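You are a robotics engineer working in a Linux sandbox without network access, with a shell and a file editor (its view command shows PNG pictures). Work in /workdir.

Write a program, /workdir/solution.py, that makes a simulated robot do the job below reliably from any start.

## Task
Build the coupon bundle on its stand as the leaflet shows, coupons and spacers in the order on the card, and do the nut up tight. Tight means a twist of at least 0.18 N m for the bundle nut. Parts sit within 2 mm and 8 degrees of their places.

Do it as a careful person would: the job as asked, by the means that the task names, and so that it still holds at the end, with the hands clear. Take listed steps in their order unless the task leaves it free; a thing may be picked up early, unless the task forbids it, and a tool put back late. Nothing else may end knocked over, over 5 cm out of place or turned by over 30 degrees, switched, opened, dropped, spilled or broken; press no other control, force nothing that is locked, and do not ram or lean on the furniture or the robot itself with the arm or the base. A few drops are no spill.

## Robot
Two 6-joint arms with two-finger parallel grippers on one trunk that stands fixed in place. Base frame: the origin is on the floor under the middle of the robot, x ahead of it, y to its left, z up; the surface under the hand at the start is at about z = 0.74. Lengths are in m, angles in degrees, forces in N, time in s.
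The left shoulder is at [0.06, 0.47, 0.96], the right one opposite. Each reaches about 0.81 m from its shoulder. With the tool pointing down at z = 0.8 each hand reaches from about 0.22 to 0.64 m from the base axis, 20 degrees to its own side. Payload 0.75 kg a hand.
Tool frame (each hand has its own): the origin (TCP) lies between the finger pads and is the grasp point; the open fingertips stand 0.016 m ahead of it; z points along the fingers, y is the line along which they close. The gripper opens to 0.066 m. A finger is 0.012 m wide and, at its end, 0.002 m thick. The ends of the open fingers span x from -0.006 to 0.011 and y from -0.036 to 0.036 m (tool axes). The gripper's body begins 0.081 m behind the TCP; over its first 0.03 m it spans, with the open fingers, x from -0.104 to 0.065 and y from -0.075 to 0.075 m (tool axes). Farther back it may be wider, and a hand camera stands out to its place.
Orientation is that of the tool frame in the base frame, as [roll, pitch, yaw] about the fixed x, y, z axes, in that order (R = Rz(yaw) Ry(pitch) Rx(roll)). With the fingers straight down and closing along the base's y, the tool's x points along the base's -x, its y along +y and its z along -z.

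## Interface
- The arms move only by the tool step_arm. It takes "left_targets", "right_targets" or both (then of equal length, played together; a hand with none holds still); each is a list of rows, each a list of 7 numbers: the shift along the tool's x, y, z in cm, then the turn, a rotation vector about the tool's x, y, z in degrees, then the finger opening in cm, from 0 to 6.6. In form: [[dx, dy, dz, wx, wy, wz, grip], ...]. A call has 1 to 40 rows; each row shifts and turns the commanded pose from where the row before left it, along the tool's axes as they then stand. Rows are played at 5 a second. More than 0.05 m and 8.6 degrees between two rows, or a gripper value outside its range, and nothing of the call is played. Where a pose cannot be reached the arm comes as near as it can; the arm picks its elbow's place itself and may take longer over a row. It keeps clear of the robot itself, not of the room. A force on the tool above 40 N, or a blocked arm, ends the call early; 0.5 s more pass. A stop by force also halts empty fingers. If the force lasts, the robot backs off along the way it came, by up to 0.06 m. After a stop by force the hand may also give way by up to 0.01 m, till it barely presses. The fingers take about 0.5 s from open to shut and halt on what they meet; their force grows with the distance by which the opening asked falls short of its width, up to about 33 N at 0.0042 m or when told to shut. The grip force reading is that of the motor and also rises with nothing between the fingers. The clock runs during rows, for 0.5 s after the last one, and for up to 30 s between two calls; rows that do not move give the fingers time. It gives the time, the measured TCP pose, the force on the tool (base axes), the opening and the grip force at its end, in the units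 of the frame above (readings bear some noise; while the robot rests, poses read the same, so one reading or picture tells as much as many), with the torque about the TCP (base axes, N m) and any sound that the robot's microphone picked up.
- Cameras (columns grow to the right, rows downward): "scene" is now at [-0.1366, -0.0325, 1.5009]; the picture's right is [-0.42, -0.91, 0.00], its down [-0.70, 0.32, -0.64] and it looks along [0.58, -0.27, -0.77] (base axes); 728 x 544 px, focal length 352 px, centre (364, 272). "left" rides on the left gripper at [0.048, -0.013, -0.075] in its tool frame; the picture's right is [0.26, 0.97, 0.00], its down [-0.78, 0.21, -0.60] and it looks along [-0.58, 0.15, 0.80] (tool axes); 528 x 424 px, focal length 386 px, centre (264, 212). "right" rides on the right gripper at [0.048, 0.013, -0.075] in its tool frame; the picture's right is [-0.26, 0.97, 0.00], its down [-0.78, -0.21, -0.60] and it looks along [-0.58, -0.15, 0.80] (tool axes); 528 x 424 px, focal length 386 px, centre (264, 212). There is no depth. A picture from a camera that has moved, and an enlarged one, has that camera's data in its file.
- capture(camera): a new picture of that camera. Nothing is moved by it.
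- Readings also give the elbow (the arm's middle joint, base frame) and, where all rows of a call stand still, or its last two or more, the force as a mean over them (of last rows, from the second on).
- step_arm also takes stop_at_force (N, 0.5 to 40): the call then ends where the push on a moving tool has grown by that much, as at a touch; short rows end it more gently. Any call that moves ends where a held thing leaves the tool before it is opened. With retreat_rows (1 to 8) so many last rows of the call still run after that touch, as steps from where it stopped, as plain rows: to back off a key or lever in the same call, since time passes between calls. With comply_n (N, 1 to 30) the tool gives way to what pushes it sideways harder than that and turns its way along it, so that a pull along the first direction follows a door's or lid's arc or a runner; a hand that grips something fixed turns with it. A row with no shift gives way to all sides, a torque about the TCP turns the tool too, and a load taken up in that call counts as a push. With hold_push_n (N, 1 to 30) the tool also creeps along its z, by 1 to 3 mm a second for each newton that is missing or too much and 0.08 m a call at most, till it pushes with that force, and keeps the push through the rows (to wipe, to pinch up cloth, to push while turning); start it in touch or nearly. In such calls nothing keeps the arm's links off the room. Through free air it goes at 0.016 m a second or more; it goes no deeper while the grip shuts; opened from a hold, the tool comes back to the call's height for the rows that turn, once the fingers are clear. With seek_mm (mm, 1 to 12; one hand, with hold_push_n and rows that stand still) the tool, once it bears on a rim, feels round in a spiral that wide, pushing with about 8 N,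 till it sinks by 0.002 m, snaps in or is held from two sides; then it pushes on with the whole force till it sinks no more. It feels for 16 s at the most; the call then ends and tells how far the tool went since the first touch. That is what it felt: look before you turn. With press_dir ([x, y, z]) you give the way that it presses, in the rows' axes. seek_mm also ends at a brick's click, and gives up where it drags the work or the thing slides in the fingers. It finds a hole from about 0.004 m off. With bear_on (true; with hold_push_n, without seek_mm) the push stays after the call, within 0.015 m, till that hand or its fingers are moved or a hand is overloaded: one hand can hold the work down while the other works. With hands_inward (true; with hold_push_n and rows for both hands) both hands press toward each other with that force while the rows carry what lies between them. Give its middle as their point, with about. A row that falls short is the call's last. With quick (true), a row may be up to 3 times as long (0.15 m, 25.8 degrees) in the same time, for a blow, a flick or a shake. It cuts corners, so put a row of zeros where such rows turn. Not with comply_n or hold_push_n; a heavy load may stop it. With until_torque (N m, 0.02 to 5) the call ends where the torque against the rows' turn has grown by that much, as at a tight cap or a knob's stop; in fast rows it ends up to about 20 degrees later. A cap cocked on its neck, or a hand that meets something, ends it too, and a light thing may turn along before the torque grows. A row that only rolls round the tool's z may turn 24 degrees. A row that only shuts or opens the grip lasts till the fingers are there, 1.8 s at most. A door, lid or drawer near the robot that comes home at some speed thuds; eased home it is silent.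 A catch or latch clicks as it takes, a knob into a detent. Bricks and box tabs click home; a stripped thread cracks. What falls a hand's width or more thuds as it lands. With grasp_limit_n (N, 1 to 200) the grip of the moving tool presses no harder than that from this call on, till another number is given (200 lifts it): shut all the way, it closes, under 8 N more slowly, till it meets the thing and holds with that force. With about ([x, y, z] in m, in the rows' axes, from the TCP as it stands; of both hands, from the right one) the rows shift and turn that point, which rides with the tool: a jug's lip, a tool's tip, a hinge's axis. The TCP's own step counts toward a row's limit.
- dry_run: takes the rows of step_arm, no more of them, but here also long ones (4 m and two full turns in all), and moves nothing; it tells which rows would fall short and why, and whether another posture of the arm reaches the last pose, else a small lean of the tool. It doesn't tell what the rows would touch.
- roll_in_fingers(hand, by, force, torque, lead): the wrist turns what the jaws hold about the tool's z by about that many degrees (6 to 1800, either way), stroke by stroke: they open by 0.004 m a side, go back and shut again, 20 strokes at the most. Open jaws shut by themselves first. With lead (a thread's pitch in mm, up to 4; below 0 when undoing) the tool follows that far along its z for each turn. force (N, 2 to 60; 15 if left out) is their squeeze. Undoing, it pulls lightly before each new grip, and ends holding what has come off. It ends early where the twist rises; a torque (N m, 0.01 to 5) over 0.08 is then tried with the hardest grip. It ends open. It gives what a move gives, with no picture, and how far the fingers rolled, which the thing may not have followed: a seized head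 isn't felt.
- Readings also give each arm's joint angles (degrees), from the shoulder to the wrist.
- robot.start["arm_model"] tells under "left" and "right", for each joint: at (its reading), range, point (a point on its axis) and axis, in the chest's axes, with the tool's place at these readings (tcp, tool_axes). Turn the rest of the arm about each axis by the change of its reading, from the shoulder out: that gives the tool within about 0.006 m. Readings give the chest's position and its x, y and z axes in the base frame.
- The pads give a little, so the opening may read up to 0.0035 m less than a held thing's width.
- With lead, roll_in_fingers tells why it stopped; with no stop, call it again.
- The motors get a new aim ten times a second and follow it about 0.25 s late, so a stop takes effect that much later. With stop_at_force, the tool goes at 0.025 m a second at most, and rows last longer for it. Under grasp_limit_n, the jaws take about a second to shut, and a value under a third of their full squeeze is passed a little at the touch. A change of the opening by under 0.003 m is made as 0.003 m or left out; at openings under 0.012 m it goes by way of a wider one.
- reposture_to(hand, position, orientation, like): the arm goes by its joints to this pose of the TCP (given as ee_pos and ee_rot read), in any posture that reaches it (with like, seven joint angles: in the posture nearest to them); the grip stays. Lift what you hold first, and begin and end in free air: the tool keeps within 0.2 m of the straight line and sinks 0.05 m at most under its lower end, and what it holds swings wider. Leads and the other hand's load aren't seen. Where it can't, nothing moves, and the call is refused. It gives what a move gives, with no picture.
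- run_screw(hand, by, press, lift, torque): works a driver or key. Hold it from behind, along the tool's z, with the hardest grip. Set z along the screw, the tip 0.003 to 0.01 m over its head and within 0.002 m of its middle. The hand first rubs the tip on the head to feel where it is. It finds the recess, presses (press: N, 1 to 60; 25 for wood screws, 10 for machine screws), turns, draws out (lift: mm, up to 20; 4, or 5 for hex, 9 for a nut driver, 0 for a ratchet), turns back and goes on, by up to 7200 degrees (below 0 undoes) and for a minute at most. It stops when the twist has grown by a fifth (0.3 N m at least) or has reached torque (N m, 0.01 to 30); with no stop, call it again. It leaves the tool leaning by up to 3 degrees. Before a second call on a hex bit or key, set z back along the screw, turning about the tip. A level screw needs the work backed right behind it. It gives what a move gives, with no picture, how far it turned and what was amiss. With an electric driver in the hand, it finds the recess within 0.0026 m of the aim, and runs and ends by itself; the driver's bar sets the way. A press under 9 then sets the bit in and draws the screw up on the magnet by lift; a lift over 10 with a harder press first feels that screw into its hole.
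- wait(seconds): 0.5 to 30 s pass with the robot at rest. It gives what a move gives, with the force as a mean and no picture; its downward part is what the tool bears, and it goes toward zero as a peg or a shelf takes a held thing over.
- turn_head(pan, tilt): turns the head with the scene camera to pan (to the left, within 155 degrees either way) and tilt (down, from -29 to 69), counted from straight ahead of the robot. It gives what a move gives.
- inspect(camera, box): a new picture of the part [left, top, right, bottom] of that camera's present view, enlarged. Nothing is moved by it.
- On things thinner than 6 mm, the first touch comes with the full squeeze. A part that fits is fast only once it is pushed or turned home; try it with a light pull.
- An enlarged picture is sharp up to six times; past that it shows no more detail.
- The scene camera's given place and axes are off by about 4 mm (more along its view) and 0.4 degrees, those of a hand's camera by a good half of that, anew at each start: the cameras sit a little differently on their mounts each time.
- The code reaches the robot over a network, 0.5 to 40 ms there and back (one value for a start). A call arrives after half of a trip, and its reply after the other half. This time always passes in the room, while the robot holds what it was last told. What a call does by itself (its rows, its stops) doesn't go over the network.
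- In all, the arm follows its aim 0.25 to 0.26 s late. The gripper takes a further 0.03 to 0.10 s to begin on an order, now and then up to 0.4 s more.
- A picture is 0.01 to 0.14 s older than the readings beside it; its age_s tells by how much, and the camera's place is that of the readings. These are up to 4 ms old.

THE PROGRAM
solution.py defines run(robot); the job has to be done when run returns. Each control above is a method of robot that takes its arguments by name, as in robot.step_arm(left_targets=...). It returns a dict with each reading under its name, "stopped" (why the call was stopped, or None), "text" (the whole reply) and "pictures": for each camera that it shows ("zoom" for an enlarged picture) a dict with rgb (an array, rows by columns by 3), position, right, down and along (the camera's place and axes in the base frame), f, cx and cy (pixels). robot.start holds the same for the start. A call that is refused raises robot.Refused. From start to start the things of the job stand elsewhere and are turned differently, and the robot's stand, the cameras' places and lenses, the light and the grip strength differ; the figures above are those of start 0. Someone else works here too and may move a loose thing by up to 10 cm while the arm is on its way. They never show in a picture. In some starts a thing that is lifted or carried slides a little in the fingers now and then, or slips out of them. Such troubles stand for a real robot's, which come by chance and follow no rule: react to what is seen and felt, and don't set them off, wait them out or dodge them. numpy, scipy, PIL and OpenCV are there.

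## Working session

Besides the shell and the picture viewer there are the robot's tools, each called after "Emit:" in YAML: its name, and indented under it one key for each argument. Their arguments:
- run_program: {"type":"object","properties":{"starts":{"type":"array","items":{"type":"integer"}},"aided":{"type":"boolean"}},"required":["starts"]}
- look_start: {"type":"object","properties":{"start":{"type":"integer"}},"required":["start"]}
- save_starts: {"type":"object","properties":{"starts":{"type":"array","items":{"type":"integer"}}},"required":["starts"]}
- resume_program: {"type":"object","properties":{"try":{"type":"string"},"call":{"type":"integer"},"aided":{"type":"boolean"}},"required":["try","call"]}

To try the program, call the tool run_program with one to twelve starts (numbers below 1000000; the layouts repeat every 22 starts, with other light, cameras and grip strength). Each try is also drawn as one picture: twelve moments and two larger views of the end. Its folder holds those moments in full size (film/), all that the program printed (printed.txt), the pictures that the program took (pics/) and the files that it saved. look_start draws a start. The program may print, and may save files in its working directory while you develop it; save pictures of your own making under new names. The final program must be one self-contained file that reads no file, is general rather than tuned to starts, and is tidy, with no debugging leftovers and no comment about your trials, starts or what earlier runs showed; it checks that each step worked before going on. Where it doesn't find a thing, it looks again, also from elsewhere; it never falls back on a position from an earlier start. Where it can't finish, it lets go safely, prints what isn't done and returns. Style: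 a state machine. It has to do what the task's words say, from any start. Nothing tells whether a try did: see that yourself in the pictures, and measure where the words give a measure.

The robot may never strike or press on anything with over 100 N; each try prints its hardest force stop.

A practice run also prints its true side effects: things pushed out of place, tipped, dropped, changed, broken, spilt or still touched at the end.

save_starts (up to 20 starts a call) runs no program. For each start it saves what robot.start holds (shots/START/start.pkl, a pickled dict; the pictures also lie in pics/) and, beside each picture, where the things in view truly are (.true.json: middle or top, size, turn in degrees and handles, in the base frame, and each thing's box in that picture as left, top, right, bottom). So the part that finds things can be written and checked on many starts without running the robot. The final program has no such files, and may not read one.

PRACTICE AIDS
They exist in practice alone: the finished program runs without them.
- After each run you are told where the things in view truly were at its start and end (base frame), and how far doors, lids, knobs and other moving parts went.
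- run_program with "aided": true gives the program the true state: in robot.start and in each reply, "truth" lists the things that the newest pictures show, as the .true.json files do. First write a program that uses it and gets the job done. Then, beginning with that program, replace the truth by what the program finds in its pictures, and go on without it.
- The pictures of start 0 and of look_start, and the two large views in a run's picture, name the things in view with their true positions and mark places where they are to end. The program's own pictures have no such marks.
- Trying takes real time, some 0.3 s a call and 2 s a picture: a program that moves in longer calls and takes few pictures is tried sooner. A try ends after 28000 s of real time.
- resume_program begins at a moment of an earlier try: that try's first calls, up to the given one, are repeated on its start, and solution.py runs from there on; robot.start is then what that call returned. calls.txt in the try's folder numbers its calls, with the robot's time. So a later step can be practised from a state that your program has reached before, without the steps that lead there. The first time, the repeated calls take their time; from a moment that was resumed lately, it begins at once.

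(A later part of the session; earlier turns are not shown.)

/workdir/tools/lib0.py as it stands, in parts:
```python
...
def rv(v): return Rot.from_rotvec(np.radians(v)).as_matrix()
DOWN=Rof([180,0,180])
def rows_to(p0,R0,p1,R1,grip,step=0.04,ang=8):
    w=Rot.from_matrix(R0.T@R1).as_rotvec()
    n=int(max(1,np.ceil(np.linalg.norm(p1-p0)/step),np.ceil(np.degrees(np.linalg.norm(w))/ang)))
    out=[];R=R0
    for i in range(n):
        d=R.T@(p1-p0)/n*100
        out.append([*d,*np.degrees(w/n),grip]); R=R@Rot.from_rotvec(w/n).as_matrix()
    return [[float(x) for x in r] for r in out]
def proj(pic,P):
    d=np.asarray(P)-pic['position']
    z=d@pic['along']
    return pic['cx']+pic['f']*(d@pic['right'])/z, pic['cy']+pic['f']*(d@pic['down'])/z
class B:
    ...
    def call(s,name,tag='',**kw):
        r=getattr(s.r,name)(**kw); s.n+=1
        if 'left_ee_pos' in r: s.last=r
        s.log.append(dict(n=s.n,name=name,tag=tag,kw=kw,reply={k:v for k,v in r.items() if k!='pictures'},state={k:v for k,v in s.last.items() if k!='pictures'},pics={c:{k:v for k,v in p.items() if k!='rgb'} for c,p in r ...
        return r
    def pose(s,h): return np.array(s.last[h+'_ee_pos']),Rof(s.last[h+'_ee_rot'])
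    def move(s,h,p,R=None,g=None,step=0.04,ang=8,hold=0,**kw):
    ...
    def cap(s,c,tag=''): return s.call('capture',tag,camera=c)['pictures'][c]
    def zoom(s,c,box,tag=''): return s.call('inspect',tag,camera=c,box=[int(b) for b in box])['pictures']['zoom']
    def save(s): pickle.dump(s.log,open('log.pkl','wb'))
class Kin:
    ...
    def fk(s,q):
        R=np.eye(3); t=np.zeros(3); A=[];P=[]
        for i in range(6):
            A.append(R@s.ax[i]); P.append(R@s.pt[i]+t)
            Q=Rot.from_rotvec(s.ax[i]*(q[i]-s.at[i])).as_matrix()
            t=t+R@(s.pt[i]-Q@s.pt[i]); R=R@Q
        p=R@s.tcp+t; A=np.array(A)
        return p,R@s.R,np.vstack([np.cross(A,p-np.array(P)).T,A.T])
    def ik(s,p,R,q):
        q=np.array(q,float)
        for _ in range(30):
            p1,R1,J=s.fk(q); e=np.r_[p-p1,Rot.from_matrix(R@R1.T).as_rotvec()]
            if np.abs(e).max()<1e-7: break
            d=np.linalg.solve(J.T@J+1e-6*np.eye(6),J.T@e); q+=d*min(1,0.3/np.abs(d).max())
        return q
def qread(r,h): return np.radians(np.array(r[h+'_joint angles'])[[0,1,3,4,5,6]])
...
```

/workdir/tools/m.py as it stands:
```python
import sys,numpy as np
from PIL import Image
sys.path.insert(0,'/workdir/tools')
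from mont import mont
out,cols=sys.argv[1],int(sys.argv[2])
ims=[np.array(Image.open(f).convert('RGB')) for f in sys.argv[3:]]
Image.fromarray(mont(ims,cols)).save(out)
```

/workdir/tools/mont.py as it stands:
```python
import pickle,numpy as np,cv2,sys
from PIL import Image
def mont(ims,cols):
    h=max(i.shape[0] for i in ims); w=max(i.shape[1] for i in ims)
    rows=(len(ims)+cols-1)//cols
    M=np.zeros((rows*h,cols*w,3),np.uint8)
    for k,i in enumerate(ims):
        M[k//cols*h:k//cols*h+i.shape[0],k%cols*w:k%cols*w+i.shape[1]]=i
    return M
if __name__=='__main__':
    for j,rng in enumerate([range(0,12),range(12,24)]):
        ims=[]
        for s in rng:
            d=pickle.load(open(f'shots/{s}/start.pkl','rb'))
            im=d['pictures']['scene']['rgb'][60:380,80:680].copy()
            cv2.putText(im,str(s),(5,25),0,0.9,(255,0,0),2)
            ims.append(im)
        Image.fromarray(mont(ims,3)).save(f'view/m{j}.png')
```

```bash
cd /workdir; cat > tools/e4.py <<'E'
def run(robot):
    t0=time.time()
    b=B(robot); h='left'
    K=Kin(robot.start['arm_model'][h])
    r=b.call('dry_run',left_targets=[[0,0,0,0,0,0,6.6]]); print(r['text'])
    r=b.call('dry_run',left_targets=[[-80,0,0,0,0,0,6.6]]); print(r['text'])
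    b.move('right',[0.25,-0.4,1.0],DOWN)
    p0=np.array([0.36,0.05,0.90])
    r=b.call('reposture_to',hand=h,position=p0.tolist(),orientation=[180,0,180]); print(r['text'])
    b.cmd[h]=(p0,DOWN)
    q0=K.ik(*b.cmd[h],qread(b.last,h))
    def rep(tag):
        q=K.ik(*b.pose(h),q0); qc=K.ik(*b.cmd[h],q0)
        print(tag,b.last['time'],'cmd',np.degrees(qc-q0).round(2),'q',np.degrees(q-q0).round(2),'p',((b.pose(h)[0]-p0)*1000).round(1),'F',b.last[h+'_contact_force'],b.last[h+'_moment'])
    def jmove(qs,tag):
        rows=[]
        for q in qs:
            p,R,_=K.fk(q); rows+=rows_to(*b.cmd[h],p,R,6.6); b.cmd[h]=(p,R)
        b.call('step_arm',tag,**{h+'_targets':rows}); rep(tag)
    rep('a')
    jmove([q0+np.radians(a)*np.ones(6) for a in [1.5,1.5,-1.2,-1.2,1.0,1.0,-0.8,-0.8,0.6,0.6,-0.4,-0.4,0.2,0.2,0]],'dither')
    f=robot.start['pictures']['scene']['f']
    js={351.8:(0,1),373.5:(2,3),344.7:(4,5)}[f]
    for j in js:
        x=0; st=[0.1,0.15,0.15,0.1,0.1,0.1][j]
        for d in [1]*12+[-1]*24+[1]*18+[-6]:
            x+=d*st
            jmove([q0+np.radians(x)*np.eye(6)[j]],'j%d'%j)
    b.save()
    print(time.time()-t0)
E
cat tools/lib0.py tools/e4.py > solution.py
```

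```text
(no output)
```

Emit:
run_program:
  starts: [0,1,5]
  aided: true

```text
start 0: the program ran to its end; ended at 90 s after 115 calls; force stops 0; side effects: none; picture: runs/008_start0/film.png
truly, at the start (base frame, m): coupon stand middle [0.556, -0.143, 0.798], turned -96.0 degrees; end plate middle [0.502, -0.029, 0.756], turned -21.0 degrees; plastic spacer middle [0.528, -0.273, 0.744], turned 36.0 degrees; copper coupon middle [0.441, 0.039, 0.756], turned -20.0 degrees; brass spacer middle [0.599, -0.239, 0.744], turned -172.0 degrees; bronze coupon middle [0.546, 0.095, 0.756], turned -18.0 degrees; brass spacer middle [0.344, -0.391, 0.75], turned -78.0 degrees; brass coupon middle [0.456, 0.08, 0.756], turned -21.0 degrees; blued steel coupon middle [0.517, 0.012, 0.756], turned -19.0 degrees; cast iron coupon middle [0.426, -0.002, 0.756], turned -22.0 degrees; steel spacer middle [0.6, -0.328, 0.744], turned -131.0 degrees; aluminium coupon middle [0.531, 0.053, 0.756], turned -20.0 degrees; plastic spacer middle [0.572, -0.434, 0.744], turned 132.0 degrees; end plate middle [0.471, 0.122, 0.756], turned -19.0 degrees; bundle nut middle [0.529, -0.631, 0.747], turned -117.0 degrees; spacer board middle [0.383, -0.333, 0.743], turned -125.0 degrees
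truly, at the end (base frame, m): coupon stand middle [0.556, -0.143, 0.798], turned -96.0 degrees; end plate middle [0.502, -0.029, 0.756], turned -21.0 degrees; plastic spacer middle [0.528, -0.273, 0.744], turned 36.0 degrees; copper coupon middle [0.441, 0.039, 0.756], turned -20.0 degrees; bronze coupon middle [0.546, 0.095, 0.756], turned -18.0 degrees; brass spacer middle [0.344, -0.391, 0.75], turned -78.0 degrees; brass coupon middle [0.456, 0.08, 0.756], turned -21.0 degrees; plastic spacer middle [0.483, -0.569, 0.744], turned -2.0 degrees; blued steel coupon middle [0.517, 0.012, 0.756], turned -19.0 degrees; steel spacer middle [0.483, -0.531, 0.744], turned -172.0 degrees; cast iron coupon middle [0.426, -0.002, 0.756], turned -22.0 degrees; steel spacer middle [0.6, -0.328, 0.744], turned -131.0 degrees; aluminium coupon middle [0.531, 0.053, 0.756], turned -20.0 degrees; plastic spacer middle [0.572, -0.434, 0.744], turned 132.0 degrees; end plate middle [0.471, 0.122, 0.756], turned -19.0 degrees; bundle nut middle [0.529, -0.631, 0.747], turned -117.0 degrees
.3, -2.7, -0.8] [0.03, 0.03, 0.0]
j1 77.7 cmd [-0.   -1.35  0.    0.   -0.   -0.  ] q [ 0.06  0.21  0.61  0.06 -0.04 -0.16] p [-2.3  2.  -5. ] F [0.9, -0.5, -0.5] [0.01, -0.04, -0.01]
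j1 78.4 cmd [-0.  -1.2  0.   0.  -0.  -0. ] q [ 0.04  0.15  0.71  0.09 -0.29 -0.18] p [-2.   1.6 -4.9] F [0.0, -1.1, 0.0] [-0.03, -0.01, -0.01]
j1 79.2 cmd [-0.   -1.05  0.    0.   -0.   -0.  ] q [ 0.07  0.21  0.52 -0.12  0.29 -0.11] p [-2.3  2.9 -4.5] F [-0.9, 1.2, -0.2] [-0.04, -0.01, 0.01]
j1 79.9 cmd [-0.  -0.9  0.   0.  -0.  -0. ] q [ 0.07  0.21  0.5  -0.15  0.17 -0.09] p [-2.   2.5 -4.4] F [-0.2, 0.0, 0.7] [0.03, 0.01, -0.03]
j1 80.7 cmd [-0.   -0.75  0.    0.   -0.   -0.  ] q [ 0.05  0.22  0.48 -0.11 -0.03 -0.13] p [-1.4  1.9 -4.4] F [0.4, -0.9, 0.0] [-0.02, 0.05, 0.01]
j1 81.4 cmd [-0.  -0.6  0.   0.  -0.  -0. ] q [ 0.01  0.18  0.56 -0.08  0.06 -0.07] p [-1.6  2.6 -4.5] F [-1.1, 0.2, 0.2] [-0.01, -0.02, -0.02]
j1 82.2 cmd [-0.   -0.45  0.    0.   -0.   -0.  ] q [ 0.04  0.19  0.56 -0.14  0.14 -0.03] p [-1.8  2.8 -4.5] F [0.3, 0.3, 0.3] [0.01, 0.02, -0.02]
j1 82.9 cmd [-0.  -0.3  0.   0.  -0.  -0. ] q [ 0.05  0.39  0.47 -0.12  0.16 -0.03] p [-1.9  2.6 -5.9] F [-2.5, 2.7, -0.3] [-0.02, -0.03, 0.02]
j1 83.7 cmd [-0.   -0.15  0.    0.   -0.   -0.  ] q [ 0.04  0.41  0.46 -0.12  0.15 -0.04] p [-1.8  2.6 -6. ] F [-1.0, 1.8, 0.2] [0.03, 0.0, 0.02]
j1 84.4 cmd [0. 0. 0. 0. 0. 0.] q [ 0.05  0.42  0.47 -0.14  0.   -0.02] p [-1.5  2.2 -6.1] F [-0.9, 1.6, 0.2] [0.01, 0.0, -0.01]
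j1 85.1 cmd [-0.    0.15  0.    0.   -0.   -0.  ] q [0.02 0.8  0.49 0.01 0.08 0.01] p [-2.2  2.7 -9.6] F [-1.9, 1.6, 0.7] [-0.04, -0.06, 0.05]
j1 85.9 cmd [-0.   0.3  0.   0.  -0.  -0. ] q [ 0.04  0.79  0.51 -0.01 -0.08  0.03] p [-2.   2.3 -9.7] F [-1.1, 0.8, 0.7] [0.04, 0.01, 0.03]
j1 86.6 cmd [-0.    0.45  0.    0.   -0.   -0.  ] q [0.03 1.03 0.5  0.06 0.1  0.01] p [ -2.7   2.9 -11.8] F [-1.8, 1.6, -0.3] [0.01, -0.03, 0.04]
j1 87.4 cmd [-0.   0.6  0.   0.  -0.  -0. ] q [ 0.02  1.05  0.57  0.12 -0.06 -0.02] p [ -2.6   2.7 -12.3] F [-0.1, 1.8, 0.5] [0.03, 0.01, 0.03]
j1 88.1 cmd [-0.    0.75  0.    0.   -0.   -0.  ] q [ 0.03  1.12  0.45  0.1  -0.15  0.  ] p [ -2.2   2.  -12.3] F [0.9, 0.8, 1.0] [0.05, -0.01, 0.05]
j1 88.9 cmd [-0.   0.9  0.   0.  -0.  -0. ] q [ 0.02  1.61  0.55  0.04  0.21 -0.01] p [ -3.3   4.1 -17.1] F [-0.8, 2.0, 0.0] [-0.04, -0.01, 0.01]
j1 89.6 cmd [0. 0. 0. 0. 0. 0.] q [ 0.05  1.62  0.51 -0.05  0.17  0.04] p [ -3.1   3.9 -17.1] F [0.5, -0.5, -1.3] [-0.02, 0.01, -0.02]
69.8025164604187

start 1: the program ran to its end; ended at 85 s after 115 calls; force stops 0; side effects: none; picture: runs/008_start1/film.png
truly, at the start (base frame, m): coupon stand middle [0.59, -0.106, 0.798], turned -104.0 degrees; end plate middle [0.493, 0.016, 0.756], turned -6.0 degrees; plastic spacer middle [0.577, -0.252, 0.744], turned 101.0 degrees; copper coupon middle [0.417, 0.067, 0.756], turned -5.0 degrees; brass spacer middle [0.598, -0.32, 0.744], turned -115.0 degrees; bronze coupon middle [0.504, 0.148, 0.756], turned -3.0 degrees; brass spacer middle [0.616, -0.237, 0.744], turned 175.0 degrees; brass coupon middle [0.42, 0.111, 0.756], turned -6.0 degrees; plastic spacer middle [0.681, -0.29, 0.744], turned 143.0 degrees; blued steel coupon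 middle [0.496, 0.06, 0.756], turned -4.0 degrees; steel spacer middle [0.624, -0.534, 0.744], turned -24.0 degrees; cast iron coupon middle [0.413, 0.023, 0.756], turned -7.0 degrees; steel spacer middle [0.437, -0.302, 0.747], turned 125.0 degrees; aluminium coupon middle [0.5, 0.104, 0.756], turned -5.0 degrees; plastic spacer middle [0.432, -0.201, 0.744], turned -50.0 degrees; end plate middle [0.424, 0.154, 0.756], turned -4.0 degrees
truly, at the end (base frame, m): coupon stand middle [0.59, -0.106, 0.798], turned -104.0 degrees; end plate middle [0.493, 0.016, 0.756], turned -6.0 degrees; plastic spacer middle [0.577, -0.252, 0.744], turned 101.0 degrees; copper coupon middle [0.417, 0.067, 0.756], turned -5.0 degrees; brass spacer middle [0.598, -0.32, 0.744], turned -115.0 degrees; bronze coupon middle [0.504, 0.148, 0.756], turned -3.0 degrees; brass spacer middle [0.616, -0.237, 0.744], turned 175.0 degrees; brass coupon middle [0.42, 0.111, 0.756], turned -6.0 degrees; plastic spacer middle [0.681, -0.29, 0.744], turned 143.0 degrees; blued steel coupon middle [0.496, 0.06, 0.756], turned -4.0 degrees; steel spacer middle [0.624, -0.534, 0.744], turned -24.0 degrees; cast iron coupon middle [0.413, 0.023, 0.756], turned -7.0 degrees; steel spacer middle [0.437, -0.302, 0.747], turned 125.0 degrees; aluminium coupon middle [0.5, 0.104, 0.756], turned -5.0 degrees; plastic spacer middle [0.432, -0.201, 0.744], turned -50.0 degrees; end plate middle [0.424, 0.154, 0.756], turned -4.0 degrees
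0.1, 0.2] [-0.02, 0.0, 0.03]
j3 73.5 cmd [ 0.  -0.  -0.  -0.9  0.  -0. ] q [-0.07  1.04  0.66 -1.06 -0.09 -0.01] p [  1.1   5.7 -12.6] F [0.1, 1.3, -0.4] [-0.01, -0.04, -0.02]
j3 74.2 cmd [ 0.  -0.  -0.  -0.8  0.  -0. ] q [-0.07  1.04  0.66 -1.06 -0.09 -0.01] p [  1.1   5.7 -12.6] F [0.0, 0.2, -0.1] [0.0, 0.0, -0.01]
j3 74.9 cmd [ 0.   0.  -0.  -0.7  0.  -0. ] q [-0.08  1.08  0.6  -0.83 -0.04  0.01] p [  0.6   5.3 -12.7] F [-0.2, 1.0, 0.0] [0.04, -0.02, 0.01]
j3 75.6 cmd [ 0.   0.  -0.  -0.6  0.  -0. ] q [-0.08  1.07  0.59 -0.83 -0.03  0.01] p [  0.6   5.3 -12.6] F [-0.9, 1.2, -0.1] [-0.02, -0.03, -0.02]
j3 76.3 cmd [ 0.   0.  -0.  -0.5  0.  -0. ] q [-0.08  1.09  0.56 -0.83 -0.02  0.02] p [  0.6   5.2 -12.6] F [-0.9, 1.1, -0.4] [0.03, -0.03, -0.01]
j3 77.0 cmd [ 0.   0.  -0.  -0.4  0.  -0. ] q [-0.09  1.15  0.46 -0.52  0.13  0.02] p [ -0.2   4.7 -12.6] F [-0.2, 0.9, -0.3] [0.03, -0.02, 0.01]
j3 77.7 cmd [ 0.   0.  -0.  -0.3  0.  -0. ] q [-0.08  1.16  0.42 -0.52  0.15  0.03] p [ -0.2   4.6 -12.5] F [-0.8, 0.5, -1.0] [-0.05, -0.01, 0.01]
j3 78.4 cmd [ 0.   0.  -0.  -0.2  0.  -0. ] q [-0.08  1.16  0.42 -0.52  0.15  0.03] p [ -0.2   4.6 -12.5] F [-0.6, 1.2, -0.3] [-0.05, -0.02, -0.03]
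j3 79.1 cmd [ 0.   0.  -0.  -0.1  0.  -0. ] q [-0.08  1.16  0.43 -0.27  0.32 -0.03] p [ -1.3   4.6 -12.5] F [-1.3, 1.7, -0.6] [0.01, -0.05, 0.01]
j3 79.8 cmd [0. 0. 0. 0. 0. 0.] q [-0.07  1.17  0.39 -0.27  0.35 -0.02] p [ -1.3   4.5 -12.4] F [-0.9, 1.3, -1.3] [0.03, -0.04, -0.02]
j3 80.5 cmd [ 0.   0.  -0.   0.1  0.   0. ] q [-0.07  1.17  0.39 -0.27  0.35 -0.02] p [ -1.3   4.5 -12.4] F [-0.1, 0.8, -0.4] [0.03, 0.0, 0.0]
j3 81.2 cmd [-0.   0.  -0.   0.2  0.   0. ] q [-0.04  1.15  0.4   0.21  0.07  0.1 ] p [ -2.3   2.6 -12.3] F [-0.5, -0.6, -0.1] [0.02, 0.03, 0.05]
j3 82.0 cmd [-0.   0.  -0.   0.3  0.   0. ] q [-0.09  1.13  0.43  0.35  0.03  0.01] p [ -2.3   2.6 -12.3] F [-0.3, 0.1, 0.4] [0.04, 0.0, 0.0]
j3 82.7 cmd [-0.   0.  -0.   0.4  0.   0. ] q [-0.06  1.09  0.51  0.27 -0.06  0.06] p [ -2.3   2.6 -12.3] F [-1.3, 0.8, 1.1] [0.05, -0.02, 0.02]
j3 83.4 cmd [-0.   0.  -0.   0.5  0.   0. ] q [-0.05  1.15  0.39  0.27 -0.01  0.07] p [ -2.2   2.3 -12.3] F [1.4, -1.6, -0.6] [0.04, 0.02, 0.0]
j3 84.1 cmd [-0.   0.  -0.   0.6  0.   0. ] q [-0.08  1.09  0.49  0.55 -0.1  -0.03] p [ -2.8   2.  -12.3] F [-0.1, -0.4, -0.3] [0.01, -0.05, 0.01]
j3 84.8 cmd [0. 0. 0. 0. 0. 0.] q [-0.06  1.06  0.56  0.27 -0.08  0.07] p [ -2.4   2.7 -12.3] F [-0.2, -0.2, 0.4] [-0.07, 0.0, -0.02]
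71.24995255470276

start 5: the program ran to its end; ended at 87 s after 115 calls; force stops 0; side effects: none; picture: runs/008_start5/film.png
truly, at the start (base frame, m): coupon stand middle [0.33, 0.11, 0.798], turned 3.0 degrees; end plate middle [0.525, 0.231, 0.756], turned 5.0 degrees; copper coupon middle [0.441, 0.266, 0.756], turned 6.0 degrees; brass spacer middle [0.493, 0.112, 0.744], turned 68.0 degrees; bronze coupon middle [0.511, 0.362, 0.756], turned 8.0 degrees; brass coupon middle [0.436, 0.31, 0.756], turned 5.0 degrees; plastic spacer middle [0.556, -0.22, 0.744], turned 20.0 degrees; blued steel coupon middle [0.52, 0.275, 0.756], turned 7.0 degrees; steel spacer middle [0.523, -0.335, 0.744], turned -32.0 degrees; cast iron coupon middle [0.445, 0.223, 0.756], turned 4.0 degrees; steel spacer middle [0.435, -0.285, 0.744], turned -52.0 degrees; aluminium coupon middle [0.516, 0.319, 0.756], turned 6.0 degrees; plastic spacer middle [0.627, -0.04, 0.744], turned -176.0 degrees; end plate middle [0.431, 0.354, 0.756], turned 7.0 degrees; bundle nut middle [0.629, -0.233, 0.747], turned 170.0 degrees; ribbed board middle [0.478, 0.292, 0.747], turned -84.0 degrees
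truly, at the end (base frame, m): coupon stand middle [0.33, 0.11, 0.798], turned 3.0 degrees; end plate middle [0.525, 0.231, 0.756], turned 5.0 degrees; copper coupon middle [0.441, 0.266, 0.756], turned 6.0 degrees; brass spacer middle [0.493, 0.112, 0.744], turned 68.0 degrees; bronze coupon middle [0.511, 0.362, 0.756], turned 8.0 degrees; brass coupon middle [0.436, 0.31, 0.756], turned 5.0 degrees; blued steel coupon middle [0.52, 0.275, 0.756], turned 7.0 degrees; steel spacer middle [0.523, -0.335, 0.744], turned -32.0 degrees; cast iron coupon middle [0.445, 0.223, 0.756], turned 4.0 degrees; steel spacer middle [0.435, -0.285, 0.744], turned -52.0 degrees; aluminium coupon middle [0.516, 0.319, 0.756], turned 6.0 degrees; end plate middle [0.431, 0.354, 0.756], turned 7.0 degrees; bundle nut middle [0.629, -0.233, 0.747], turned 170.0 degrees; spacer board middle [0.51, -0.1, 0.743], turned -90.0 degrees; ribbed board middle [0.478, 0.292, 0.747], turned -84.0 degrees; leaflet middle [0.798, -0.051, 0.873], turned -87.0 degrees
 F [-0.5, 1.0, 0.0] [0.03, 0.01, 0.04]
j5 75.1 cmd [ 0.  -0.   0.  -0.  -0.  -0.9] q [-0.04  1.19  0.22 -0.06  0.52 -0.74] p [ -2.    3.8 -11.8] F [-0.7, 1.3, 0.2] [-0.01, 0.02, 0.01]
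j5 75.8 cmd [ 0.  -0.   0.  -0.  -0.  -0.8] q [-0.04  1.12  0.36 -0.08  0.33 -0.73] p [ -1.9   3.7 -11.8] F [-0.5, -0.1, 0.2] [-0.02, 0.01, 0.0]
j5 76.5 cmd [ 0.  -0.   0.  -0.  -0.  -0.7] q [-0.03  1.13  0.31 -0.08  0.36 -0.72] p [ -1.9   3.6 -11.7] F [-0.3, -0.4, -0.2] [-0.01, 0.04, -0.02]
j5 77.2 cmd [ 0.  -0.   0.  -0.  -0.  -0.6] q [-0.02  1.13  0.31 -0.11  0.22 -0.71] p [ -1.6   3.2 -11.7] F [1.2, -0.1, -0.4] [0.02, 0.05, -0.04]
j5 78.0 cmd [ 0.  -0.   0.  -0.  -0.  -0.5] q [-0.03  1.14  0.29 -0.11  0.23 -0.72] p [ -1.5   3.2 -11.7] F [0.9, 0.1, 0.0] [-0.01, 0.03, -0.03]
j5 78.7 cmd [ 0.  -0.   0.  -0.  -0.  -0.4] q [-0.03  1.2   0.18  0.13  0.31 -0.57] p [ -2.1   2.6 -11.7] F [0.3, -0.6, 0.2] [-0.03, 0.01, -0.02]
j5 79.4 cmd [ 0.  -0.   0.  -0.  -0.  -0.3] q [-0.03  1.2   0.18  0.13  0.31 -0.57] p [ -2.1   2.6 -11.7] F [-0.9, 0.2, -0.1] [0.0, 0.03, -0.06]
j5 80.1 cmd [ 0.  -0.   0.  -0.  -0.  -0.2] q [-0.03  1.2   0.18  0.13  0.31 -0.57] p [ -2.1   2.6 -11.7] F [0.4, -0.5, -0.1] [0.03, -0.01, 0.01]
j5 80.8 cmd [ 0.  -0.   0.  -0.  -0.  -0.1] q [-0.03  1.2   0.18  0.13  0.31 -0.57] p [ -2.1   2.6 -11.7] F [-0.4, 1.6, -0.5] [0.0, -0.05, 0.01]
j5 81.5 cmd [0. 0. 0. 0. 0. 0.] q [-0.02  1.14  0.29  0.09 -0.01 -0.25] p [ -1.6   2.1 -11.7] F [0.4, -0.8, -0.1] [-0.02, 0.06, -0.02]
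j5 82.2 cmd [-0.  -0.   0.   0.  -0.   0.1] q [-0.03  1.17  0.28  0.09 -0.03 -0.26] p [ -1.5   2.1 -11.9] F [-0.2, -0.5, 0.4] [-0.01, 0.03, 0.0]
j5 82.9 cmd [-0.  -0.   0.   0.  -0.   0.2] q [-0.03  1.17  0.29  0.09 -0.05 -0.26] p [ -1.5   2.1 -12. ] F [0.5, -0.9, 0.5] [0.0, 0.04, 0.0]
j5 83.7 cmd [-0.  -0.   0.   0.  -0.   0.3] q [-0.03  1.17  0.29  0.09 -0.05 -0.26] p [ -1.5   2.1 -12. ] F [1.5, -0.7, 0.2] [-0.02, 0.04, 0.01]
j5 84.4 cmd [-0.  -0.   0.   0.  -0.   0.4] q [-0.03  1.17  0.29  0.09 -0.05 -0.26] p [ -1.5   2.1 -12. ] F [0.6, -0.6, 1.2] [0.01, 0.02, -0.03]
j5 85.1 cmd [-0.  -0.   0.   0.  -0.   0.5] q [-0.01  1.11  0.36  0.08  0.3  -0.04] p [ -2.5   3.2 -11.8] F [-0.7, 0.2, 0.3] [0.0, 0.02, -0.04]
j5 85.8 cmd [-0.  -0.   0.   0.  -0.   0.6] q [-0.01  1.1   0.39  0.06  0.15  0.06] p [ -2.2   2.9 -11.8] F [-0.5, 0.4, 0.1] [0.02, 0.07, 0.02]
j5 86.5 cmd [0. 0. 0. 0. 0. 0.] q [-0.02  1.21  0.21  0.04  0.08  0.06] p [ -1.5   2.2 -11.9] F [0.3, -0.5, 0.9] [0.02, 0.03, -0.03]
71.9506254196167
```

```bash
cd /workdir; ls runs; head -32 runs/008_start0/printed.txt; tail -n1 runs/0{08,09,10}*/printed.txt; python3 -c "import matplotlib; print(matplotlib.__version__)"
```

```text
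002_start1
004_start0
005_start5
006_start5
007_start5
008_start0
008_start1
008_start5
every row is in reach
left hand would fall short: row 1 (row 1: the arm is stretched; short by 0.724 m and 0.0 degrees; no clear posture reaches the last pose from here)
3 right t 1.8 cmd [ 0.25 -0.4   1.  ] err mm [1.6 2.3 1.2] deg [ 0.4 -0.2 -0.3] F [1.3, 0.6, 0.7] w 0.0659 0.1 
time: 3.1
left_ee_pos: [0.3582, 0.0499, 0.8958]
left_ee_rot: [179.3, -0.5, -179.7]
left_contact_force: [-0.1, -1.4, 0.5]
left_moment: [0.01, 0.01, 0.05]
left_gripper_width: 0.0659
left_grasp_force: 0.2
left_joint angles: [54.6, 36.6, 0.0, 66.9, 0.1, 77.4, 54.9]
left_elbow: [0.191, 0.2848, 1.1649]
right_ee_pos: [0.251, -0.3978, 1.0005]
right_ee_rot: [179.6, 0.2, 179.8]
right_contact_force: [1.7, 1.9, 0.6]
right_moment: [-0.03, 0.03, -0.03]
right_gripper_width: 0.0659
right_grasp_force: 0.0
right_joint angles: [20.4, -28.9, 0.0, 128.7, 0.4, 79.8, 20.5]
right_elbow: [-0.0269, -0.5019, 1.2511]
chest position: [0.0001, 0.0, 0.9602]
chest axes: [[1.0, 0.0, 0.0], [0.0, 1.0, 0.0], [0.0, 0.0, 1.0]]
head pan, tilt: [-24.7, 50.2]
a 3.1 cmd [0. 0. 0. 0. 0. 0.] q [ 0.17  0.67 -0.36  0.01  0.55  0.46] p [-1.8 -0.1 -4.2] F [-0.1, -1.4, 0.5] [0.01, 0.01, 0.05]
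dither 7.0 cmd [0. 0. 0. 0. 0. 0.] q [-0.01  1.28  0.83  0.1   0.17  0.04] p [ -3.7   4.8 -15.6] F [-1.0, 0.4, -0.5] [0.01, 0.0, -0.02]
j0 7.8 cmd [ 0.1 -0.   0.   0.  -0.  -0. ] q [-0.01  1.32  0.73  0.1   0.22  0.05] p [ -3.6   4.6 -15.5] F [-0.1, 0.0, -0.8] [-0.01, 0.02, 0.04]
j0 8.5 cmd [ 0.2 -0.   0.   0.  -0.  -0. ] q [0.03 1.29 0.77 0.02 0.16 0.1 ] p [ -3.6   4.5 -15.4] F [-1.6, 1.1, -0.3] [-0.04, -0.03, -0.02]
j0 9.3 cmd [ 0.3 -0.   0.   0.  -0.  -0. ] q [-0.02  1.33  0.65  0.07  0.15  0.04] p [ -3.1   4.2 -15.2] F [-1.4, 0.7, -0.9] [0.04, 0.03, 0.03]
j0 10.0 cmd [ 0.4 -0.   0.   0.  -0.  -0. ] q [0.13 1.3  0.69 0.05 0.01 0.1 ] p [ -3.9   3.2 -15.1] F [-0.5, 0.7, -1.1] [0.0, 0.02, 0.0]
j0 10.8 cmd [ 0.5 -0.   0.   0.  -0.  -0. ] q [0.14 1.3  0.68 0.05 0.03 0.02] p [ -4.    3.1 -15. ] F [0.1, 0.4, -0.2] [0.04, 0.05, 0.02]
j0 11.5 cmd [ 0.6 -0.   0.   0.  -0.  -0. ] q [ 0.28  1.31  0.71  0.05 -0.02  0.05] p [ -5.    2.4 -15.3] F [-0.5, -0.6, -0.4] [0.0, -0.01, 0.0]
j0 12.3 cmd [ 0.7 -0.   0.   0.  -0.   0. ] q [0.35 1.3  0.66 0.05 0.03 0.02] p [ -5.5   2.  -15. ] F [-0.5, 1.2, -0.8] [-0.02, -0.01, -0.05]
==> runs/008_start0/printed.txt <==
69.8025164604187

==> runs/008_start1/printed.txt <==
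71.24995255470276

==> runs/008_start5/printed.txt <==
71.9506254196167tail: cannot open 'runs/009*/printed.txt' for reading: No such file or directory
tail: cannot open 'runs/010*/printed.txt' for reading: No such file or directory
Traceback (most recent call last):
  File "<string>", line 1, in <module>
    import matplotlib; print(matplotlib.__version__)
    ^^^^^^^^^^^^^^^^^
ModuleNotFoundError: No module named 'matplotlib'
```

```bash
cd /workdir; cat > tools/plot.py <<'E'
import numpy as np,cv2
def plot(series,W=560,H=380,title='',xl=None,yl=None):
    im=np.full((H,W,3),255,np.uint8)
    X=np.concatenate([s[0] for s in series]); Y=np.concatenate([s[1] for s in series])
    x0,x1=xl or (X.min(),X.max()); y0,y1=yl or (Y.min(),Y.max())
    if y1==y0:y1+=1
    f=lambda x,y:(int(45+(x-x0)/(x1-x0)*(W-60)),int(H-25-(y-y0)/(y1-y0)*(H-50)))
    for t in np.linspace(0,1,5):
        x=x0+t*(x1-x0);y=y0+t*(y1-y0)
        cv2.line(im,f(x,y0),f(x,y1),(220,)*3);cv2.line(im,f(x0,y),f(x1,y),(220,)*3)
        cv2.putText(im,'%.2f'%x,(f(x,y0)[0]-15,H-8),0,0.4,(0,0,0));cv2.putText(im,'%.2f'%y,(2,f(x0,y)[1]),0,0.4,(0,0,0))
    C=[(200,0,0),(0,150,0),(0,0,220),(200,120,0),(150,0,150),(0,150,150)]
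    for k,s in enumerate(series):
        P=[f(a,b) for a,b in zip(s[0],s[1])]
        if len(s)<3:
            for a,b in zip(P,P[1:]): cv2.line(im,a,b,C[k%6],1,cv2.LINE_AA)
        for p in P: cv2.circle(im,p,2,C[k%6],-1)
    cv2.putText(im,title,(50,15),0,0.5,(0,0,0))
    return im
E
python3 - <<'E'
import re,sys,numpy as np
sys.path.insert(0,'/workdir/tools')
from plot import plot; from mont import mont; from PIL import Image
ims=[]
for s in (0,1,5):
    L=open(f'/workdir/runs/008_start{s}/printed.txt').read().split('\n')
    for j in range(6):
        D=[[np.array(x.replace(',',' ').split(),float) for x in re.findall(r'\[([^\]]*)\]',l)] for l in L if l.startswith('j%d'%j)]
        if not D: continue
        c=np.array([d[0][j] for d in D]);q=np.array([d[1] for d in D])
        ims.append(plot([(c,q[:,j])]+[(c,q[:,k],1) for k in range(6) if k!=j],title='j%d'%j))
Image.fromarray(mont(ims,3)).save('/workdir/view/a.png')
E
```

```text
(no output)
```

View /workdir/view/a.png

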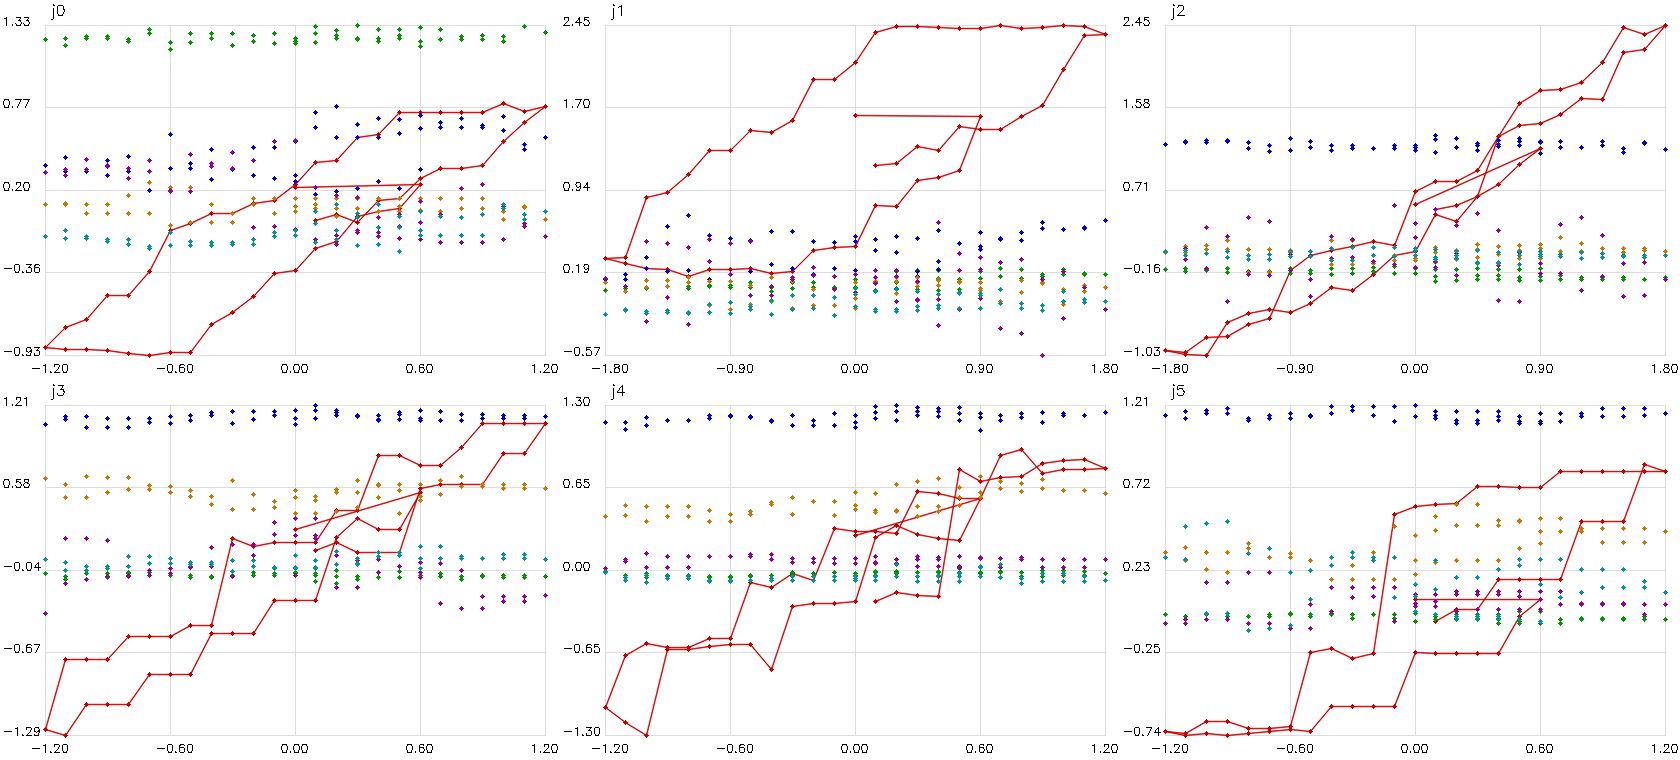

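```bash
cd /workdir; cat >> tools/lib0.py <<'E'
def eul(R): return [float(x) for x in Rot.from_matrix(R).as_euler('xyz',degrees=True)]
def repost(b,h,p,R):
    p=np.array(p,float)
    r=b.call('reposture_to',hand=h,position=p.tolist(),orientation=eul(R)); b.cmd[h]=(p,R)
    print('repost',r['time'],b.pose(h)[0]-p,r[h+'_joint angles'],r['stopped'])
def box_at(pic,P,half):
    u,v=proj(pic,P); H,W=pic['rgb'].shape[:2]; hw=half*W/H
    u=np.clip(u,hw,W-hw); v=np.clip(v,half,H-half)
    return [u-hw,v-half,u+hw,v+half]
def truebox(r,name,k=0):
    return [t for t in r['truth'] if t['name']==name and 'box' in t][k]['box']
E
cat > tools/e5.py <<'E'
def run(robot):
    b=B(robot); h='left'
    b.move('right',[0.25,-0.4,1.0],DOWN)
    S=np.array([0.33,0.11,0.856])
    def look(tag,P,R,off,names):
        p=np.array(P)+off
        b.move(h,p,R,hold=2)
        r=b.call('capture',tag,camera=h)
        for n,k in names:
            try: x0,y0,x1,y1=truebox(r,n,k)
            except Exception as e: print('no',n); continue
            half=max(36,0.55*(y1-y0),0.55*(x1-x0)*424/528); hw=half*528/424
            u=np.clip((x0+x1)/2,hw,528-hw); v=np.clip((y0+y1)/2,half,424-half)
            b.zoom(h,[u-hw,v-half,u+hw,v+half],tag+' '+n)
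    repost(b,h,[0.30,0.11,0.98],DOWN)
    for yaw,lean,off in ((0,0,[-0.04,0,0.03]),(60,0,[-0.02,-0.035,0.03]),(90,0,[0,-0.05,0.03]),(90,-28,[0,-0.02,0.04]),(-90,-28,[0,0.02,0.04]),(0,-28,[-0.02,0,0.04])):
        R=rv([0,0,yaw])@DOWN@rv([0,-lean,0])
        b.move(h,S+[0,0,0.08],R)
        look('stand',S,R,off,[('coupon stand',0)])
    b.move(h,S+[0,0,0.08],DOWN)
    b.move(h,[0.493,0.112,0.93],DOWN)
    look('brass',[0.493,0.112,0.744],DOWN,[-0.015,0,0.05],[('brass spacer',0)])
    b.move(h,[0.493,0.112,0.9],DOWN)
    look('rack',[0.441,0.266,0.756],DOWN,[-0.02,0,0.06],[('copper coupon',0)])
    look('rack',[0.431,0.354,0.756],DOWN,[-0.02,0,0.06],[('end plate',0),('end plate',1)])
    b.move(h,[0.35,0.15,1.0],rv([0,0,0])@DOWN)
    r=b.call('turn_head',pan=15,tilt=45); pic=b.cap('scene')
    for yaw in (0,90):
        b.move(h,[0.35,0.15,1.05],rv([0,0,yaw])@rv([0,40,0])@DOWN if yaw==0 else rv([0,40,0])@rv([0,0,90])@DOWN,g=2.5,hold=3)
        p,R=b.pose(h)
        b.zoom('scene',box_at(pic,p-0.05*R[:,2],60),'hand')
    b.save()
E
cat tools/lib0.py tools/e5.py > solution.py
```

```text
(no output)
```

Emit:
run_program:
  starts: [5]
  aided: true

```text
start 5: the program ran to its end; ended at 43 s after 36 calls; force stops 0; side effects: none; picture: runs/009_start5/film.png
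truly, at the start (base frame, m): coupon stand middle [0.33, 0.11, 0.798], turned 3.0 degrees; end plate middle [0.525, 0.231, 0.756], turned 5.0 degrees; copper coupon middle [0.441, 0.266, 0.756], turned 6.0 degrees; brass spacer middle [0.493, 0.112, 0.744], turned 68.0 degrees; bronze coupon middle [0.511, 0.362, 0.756], turned 8.0 degrees; brass coupon middle [0.436, 0.31, 0.756], turned 5.0 degrees; plastic spacer middle [0.556, -0.22, 0.744], turned 20.0 degrees; blued steel coupon middle [0.52, 0.275, 0.756], turned 7.0 degrees; steel spacer middle [0.523, -0.335, 0.744], turned -32.0 degrees; cast iron coupon middle [0.445, 0.223, 0.756], turned 4.0 degrees; steel spacer middle [0.435, -0.285, 0.744], turned -52.0 degrees; aluminium coupon middle [0.516, 0.319, 0.756], turned 6.0 degrees; plastic spacer middle [0.627, -0.04, 0.744], turned -176.0 degrees; end plate middle [0.431, 0.354, 0.756], turned 7.0 degrees; bundle nut middle [0.629, -0.233, 0.747], turned 170.0 degrees; ribbed board middle [0.478, 0.292, 0.747], turned -84.0 degrees
truly, at the end (base frame, m): coupon stand middle [0.33, 0.11, 0.798], turned 3.0 degrees; end plate middle [0.525, 0.231, 0.756], turned 5.0 degrees; copper coupon middle [0.441, 0.266, 0.756], turned 6.0 degrees; brass spacer middle [0.543, 0.091, 0.744], turned 71.0 degrees; bronze coupon middle [0.511, 0.362, 0.756], turned 8.0 degrees; brass spacer middle [0.62, 0.114, 0.744], turned -63.0 degrees; brass coupon middle [0.436, 0.31, 0.756], turned 5.0 degrees; plastic spacer middle [0.556, -0.22, 0.744], turned 20.0 degrees; blued steel coupon middle [0.52, 0.275, 0.756], turned 7.0 degrees; steel spacer middle [0.523, -0.335, 0.744], turned -32.0 degrees; cast iron coupon middle [0.445, 0.223, 0.756], turned 4.0 degrees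; steel spacer middle [0.435, -0.285, 0.744], turned -52.0 degrees; aluminium coupon middle [0.516, 0.319, 0.756], turned 6.0 degrees; plastic spacer middle [0.627, -0.04, 0.744], turned -176.0 degrees; end plate middle [0.431, 0.354, 0.756], turned 7.0 degrees; bundle nut middle [0.629, -0.233, 0.747], turned 170.0 degrees
cmd [0.29  0.11  0.886] err mm [ 3.7  2.6 -5.6] deg [ 0.9  0.6 -0.2] F [1.1, -1.7, 0.6] w 0.0659 0.0 
no coupon stand
6 left t 8.0 cmd [0.33  0.11  0.936] err mm [-4.2  2.9 -9.5] deg [ 1.   0.9 -0.7] F [-1.8, 1.4, -0.7] w 0.0659 0.1 
7 left t 9.3 cmd [0.31  0.075 0.886] err mm [-4.4  3.2 -9.1] deg [ 1.2  0.9 -0.3] F [-1.5, 2.4, -0.2] w 0.0659 0.1 
no coupon stand
9 left t 10.6 cmd [0.33  0.11  0.936] err mm [ -4.    0.7 -16.5] deg [ 1.7  1.2 -0.9] F [0.7, -1.7, 0.0] w 0.0659 0.1 
10 left t 11.9 cmd [0.33  0.06  0.886] err mm [-4.   6.  -9.6] deg [ 1.2  0.7 -0.4] F [-2.1, 2.2, -0.6] w 0.0659 0.1 
no coupon stand
12 left t 13.2 cmd [0.33  0.11  0.936] err mm [ -1.2   2.  -12.3] deg [ 1.6  1.1 -0.2] F [1.9, -1.8, -0.6] w 0.0659 0.1 
13 left t 14.6 cmd [0.33  0.09  0.896] err mm [-0.6  3.6 -4.6] deg [ 0.7  0.4 -0. ] F [1.1, 0.2, -0.5] w 0.0659 0.0 
no coupon stand
15 left t 19.7 cmd [0.33  0.11  0.936] err mm [  0.4   0.7 -17.2] deg [1.7 1.2 0.9] F [1.2, -3.5, -0.3] w 0.0659 0.0 
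16 left t 21.0 cmd [0.33  0.13  0.896] err mm [ -3.5  -0.5 -15.8] deg [ 1.4  1.4 -0.5] F [3.1, -1.9, -0.3] w 0.0659 0.1 
no coupon stand
18 left t 23.9 cmd [0.33  0.11  0.936] err mm [ -3.   -0.4 -16.3] deg [ 1.7  1.2 -0.8] F [1.9, -2.3, -0.5] w 0.0659 0.1 
19 left t 25.2 cmd [0.31  0.11  0.896] err mm [  1.    4.2 -15.8] deg [1.6 1.1 0.4] F [2.6, -1.9, -0.4] w 0.0659 0.1 
no coupon stand
21 left t 26.6 cmd [0.33  0.11  0.936] err mm [  0.6   2.5 -15.4] deg [ 1.2  1.6 -0. ] F [2.2, -2.4, -0.1] w 0.0659 0.1 
22 left t 28.1 cmd [0.493 0.112 0.93 ] err mm [ -6.2   5.6 -14.5] deg [0.8 1.3 0.3] F [-4.0, 3.0, -0.3] w 0.0659 0.1 
23 left t 29.8 cmd [0.478 0.112 0.794] err mm [ 2.3  3.6 -7.4] deg [ 0.2  0.5 -0. ] F [0.7, 0.1, 0.9] w 0.0659 0.0 
no brass spacer
25 left t 30.9 cmd [0.493 0.112 0.9  ] err mm [ -7.7   3.7 -27.9] deg [1.7 2.4 0.1] F [-0.5, 0.1, -0.8] w 0.0659 0.1 
26 left t 32.9 cmd [0.421 0.266 0.816] err mm [ -5.2   0.4 -13.6] deg [0.7 1.5 0.1] F [1.6, -1.2, -1.4] w 0.0659 0.0 
no copper coupon
28 left t 34.4 cmd [0.411 0.354 0.816] err mm [ -5.6  -1.6 -10.8] deg [0.3 1.4 0.3] F [1.9, -1.2, -0.9] w 0.0659 0.1 
no end plate
no end plate
30 left t 36.5 cmd [0.35 0.15 1.  ] err mm [-0.7  4.9 -8.7] deg [ 0.8  0.9 -0.2] F [-2.5, 1.8, 0.3] w 0.0659 0.1 
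33 left t 39.7 cmd [0.35 0.15 1.05] err mm [ -3.    0.  -10.8] deg [ 0.5 -0.3 -0.1] F [-3.5, 1.9, -1.6] w 0.0254 0.2 
35 left t 43.3 cmd [0.35 0.15 1.05] err mm [ -1.9  -0.4 -11.2] deg [ 0.4 -0.4 -0.3] F [-0.9, 0.1, 0.0] w 0.0254 0.0
```

```bash
cd /workdir/runs/009_start5; cat printed.txt | cut -c1-150; cd pics; ls *.png; python3 /workdir/tools/m.py /workdir/view/a.png 3 $(ls *zoom.png | head -9);  python3 /workdir/tools/m.py /workdir/view/b.png 2 $(ls *zoom.png | tail -2)
```

```text
1 right t 2.5 cmd [ 0.25 -0.4   1.  ] err mm [0.8 2.2 0.9] deg [0.6 0.1 0.1] F [1.3, 0.9, 0.6] w 0.0659 0.0 
repost 3.6 [-0.002  0.004 -0.009] [56.3, 15.9, 0.0, 85.9, 0.0, 79.7, 55.9] None
3 left t 4.5 cmd [0.33  0.11  0.936] err mm [-2.   2.6 -4.9] deg [1.1 0.8 0.3] F [-0.7, 1.0, -0.8] w 0.0659 0.0 
4 left t 5.8 cmd [0.29  0.11  0.886] err mm [ 3.7  2.6 -5.6] deg [ 0.9  0.6 -0.2] F [1.1, -1.7, 0.6] w 0.0659 0.0 
no coupon stand
6 left t 8.0 cmd [0.33  0.11  0.936] err mm [-4.2  2.9 -9.5] deg [ 1.   0.9 -0.7] F [-1.8, 1.4, -0.7] w 0.0659 0.1 
7 left t 9.3 cmd [0.31  0.075 0.886] err mm [-4.4  3.2 -9.1] deg [ 1.2  0.9 -0.3] F [-1.5, 2.4, -0.2] w 0.0659 0.1 
no coupon stand
9 left t 10.6 cmd [0.33  0.11  0.936] err mm [ -4.    0.7 -16.5] deg [ 1.7  1.2 -0.9] F [0.7, -1.7, 0.0] w 0.0659 0.1 
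10 left t 11.9 cmd [0.33  0.06  0.886] err mm [-4.   6.  -9.6] deg [ 1.2  0.7 -0.4] F [-2.1, 2.2, -0.6] w 0.0659 0.1 
no coupon stand
12 left t 13.2 cmd [0.33  0.11  0.936] err mm [ -1.2   2.  -12.3] deg [ 1.6  1.1 -0.2] F [1.9, -1.8, -0.6] w 0.0659 0.1 
13 left t 14.6 cmd [0.33  0.09  0.896] err mm [-0.6  3.6 -4.6] deg [ 0.7  0.4 -0. ] F [1.1, 0.2, -0.5] w 0.0659 0.0 
no coupon stand
15 left t 19.7 cmd [0.33  0.11  0.936] err mm [  0.4   0.7 -17.2] deg [1.7 1.2 0.9] F [1.2, -3.5, -0.3] w 0.0659 0.0 
16 left t 21.0 cmd [0.33  0.13  0.896] err mm [ -3.5  -0.5 -15.8] deg [ 1.4  1.4 -0.5] F [3.1, -1.9, -0.3] w 0.0659 0.1 
no coupon stand
18 left t 23.9 cmd [0.33  0.11  0.936] err mm [ -3.   -0.4 -16.3] deg [ 1.7  1.2 -0.8] F [1.9, -2.3, -0.5] w 0.0659 0.1 
19 left t 25.2 cmd [0.31  0.11  0.896] err mm [  1.    4.2 -15.8] deg [1.6 1.1 0.4] F [2.6, -1.9, -0.4] w 0.0659 0.1 
no coupon stand
21 left t 26.6 cmd [0.33  0.11  0.936] err mm [  0.6   2.5 -15.4] deg [ 1.2  1.6 -0. ] F [2.2, -2.4, -0.1] w 0.0659 0.1 
22 left t 28.1 cmd [0.493 0.112 0.93 ] err mm [ -6.2   5.6 -14.5] deg [0.8 1.3 0.3] F [-4.0, 3.0, -0.3] w 0.0659 0.1 
23 left t 29.8 cmd [0.478 0.112 0.794] err mm [ 2.3  3.6 -7.4] deg [ 0.2  0.5 -0. ] F [0.7, 0.1, 0.9] w 0.0659 0.0 
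no brass spacer
25 left t 30.9 cmd [0.493 0.112 0.9  ] err mm [ -7.7   3.7 -27.9] deg [1.7 2.4 0.1] F [-0.5, 0.1, -0.8] w 0.0659 0.1 
26 left t 32.9 cmd [0.421 0.266 0.816] err mm [ -5.2   0.4 -13.6] deg [0.7 1.5 0.1] F [1.6, -1.2, -1.4] w 0.0659 0.0 
no copper coupon
28 left t 34.4 cmd [0.411 0.354 0.816] err mm [ -5.6  -1.6 -10.8] deg [0.3 1.4 0.3] F [1.9, -1.2, -0.9] w 0.0659 0.1 
no end plate
no end plate
30 left t 36.5 cmd [0.35 0.15 1.  ] err mm [-0.7  4.9 -8.7] deg [ 0.8  0.9 -0.2] F [-2.5, 1.8, 0.3] w 0.0659 0.1 
33 left t 39.7 cmd [0.35 0.15 1.05] err mm [ -3.    0.  -10.8] deg [ 0.5 -0.3 -0.1] F [-3.5, 1.9, -1.6] w 0.0254 0.2 
35 left t 43.3 cmd [0.35 0.15 1.05] err mm [ -1.9  -0.4 -11.2] deg [ 0.4 -0.4 -0.3] F [-0.9, 0.1, 0.0] w 0.0254 0.0 
000_left.png
000_right.png
000_scene.png
006_left.png
009_left.png
013_left.png
016_left.png
020_left.png
024_left.png
028_left.png
032_left.png
034_left.png
038_scene.png
040_zoom.png
043_zoom.png
```

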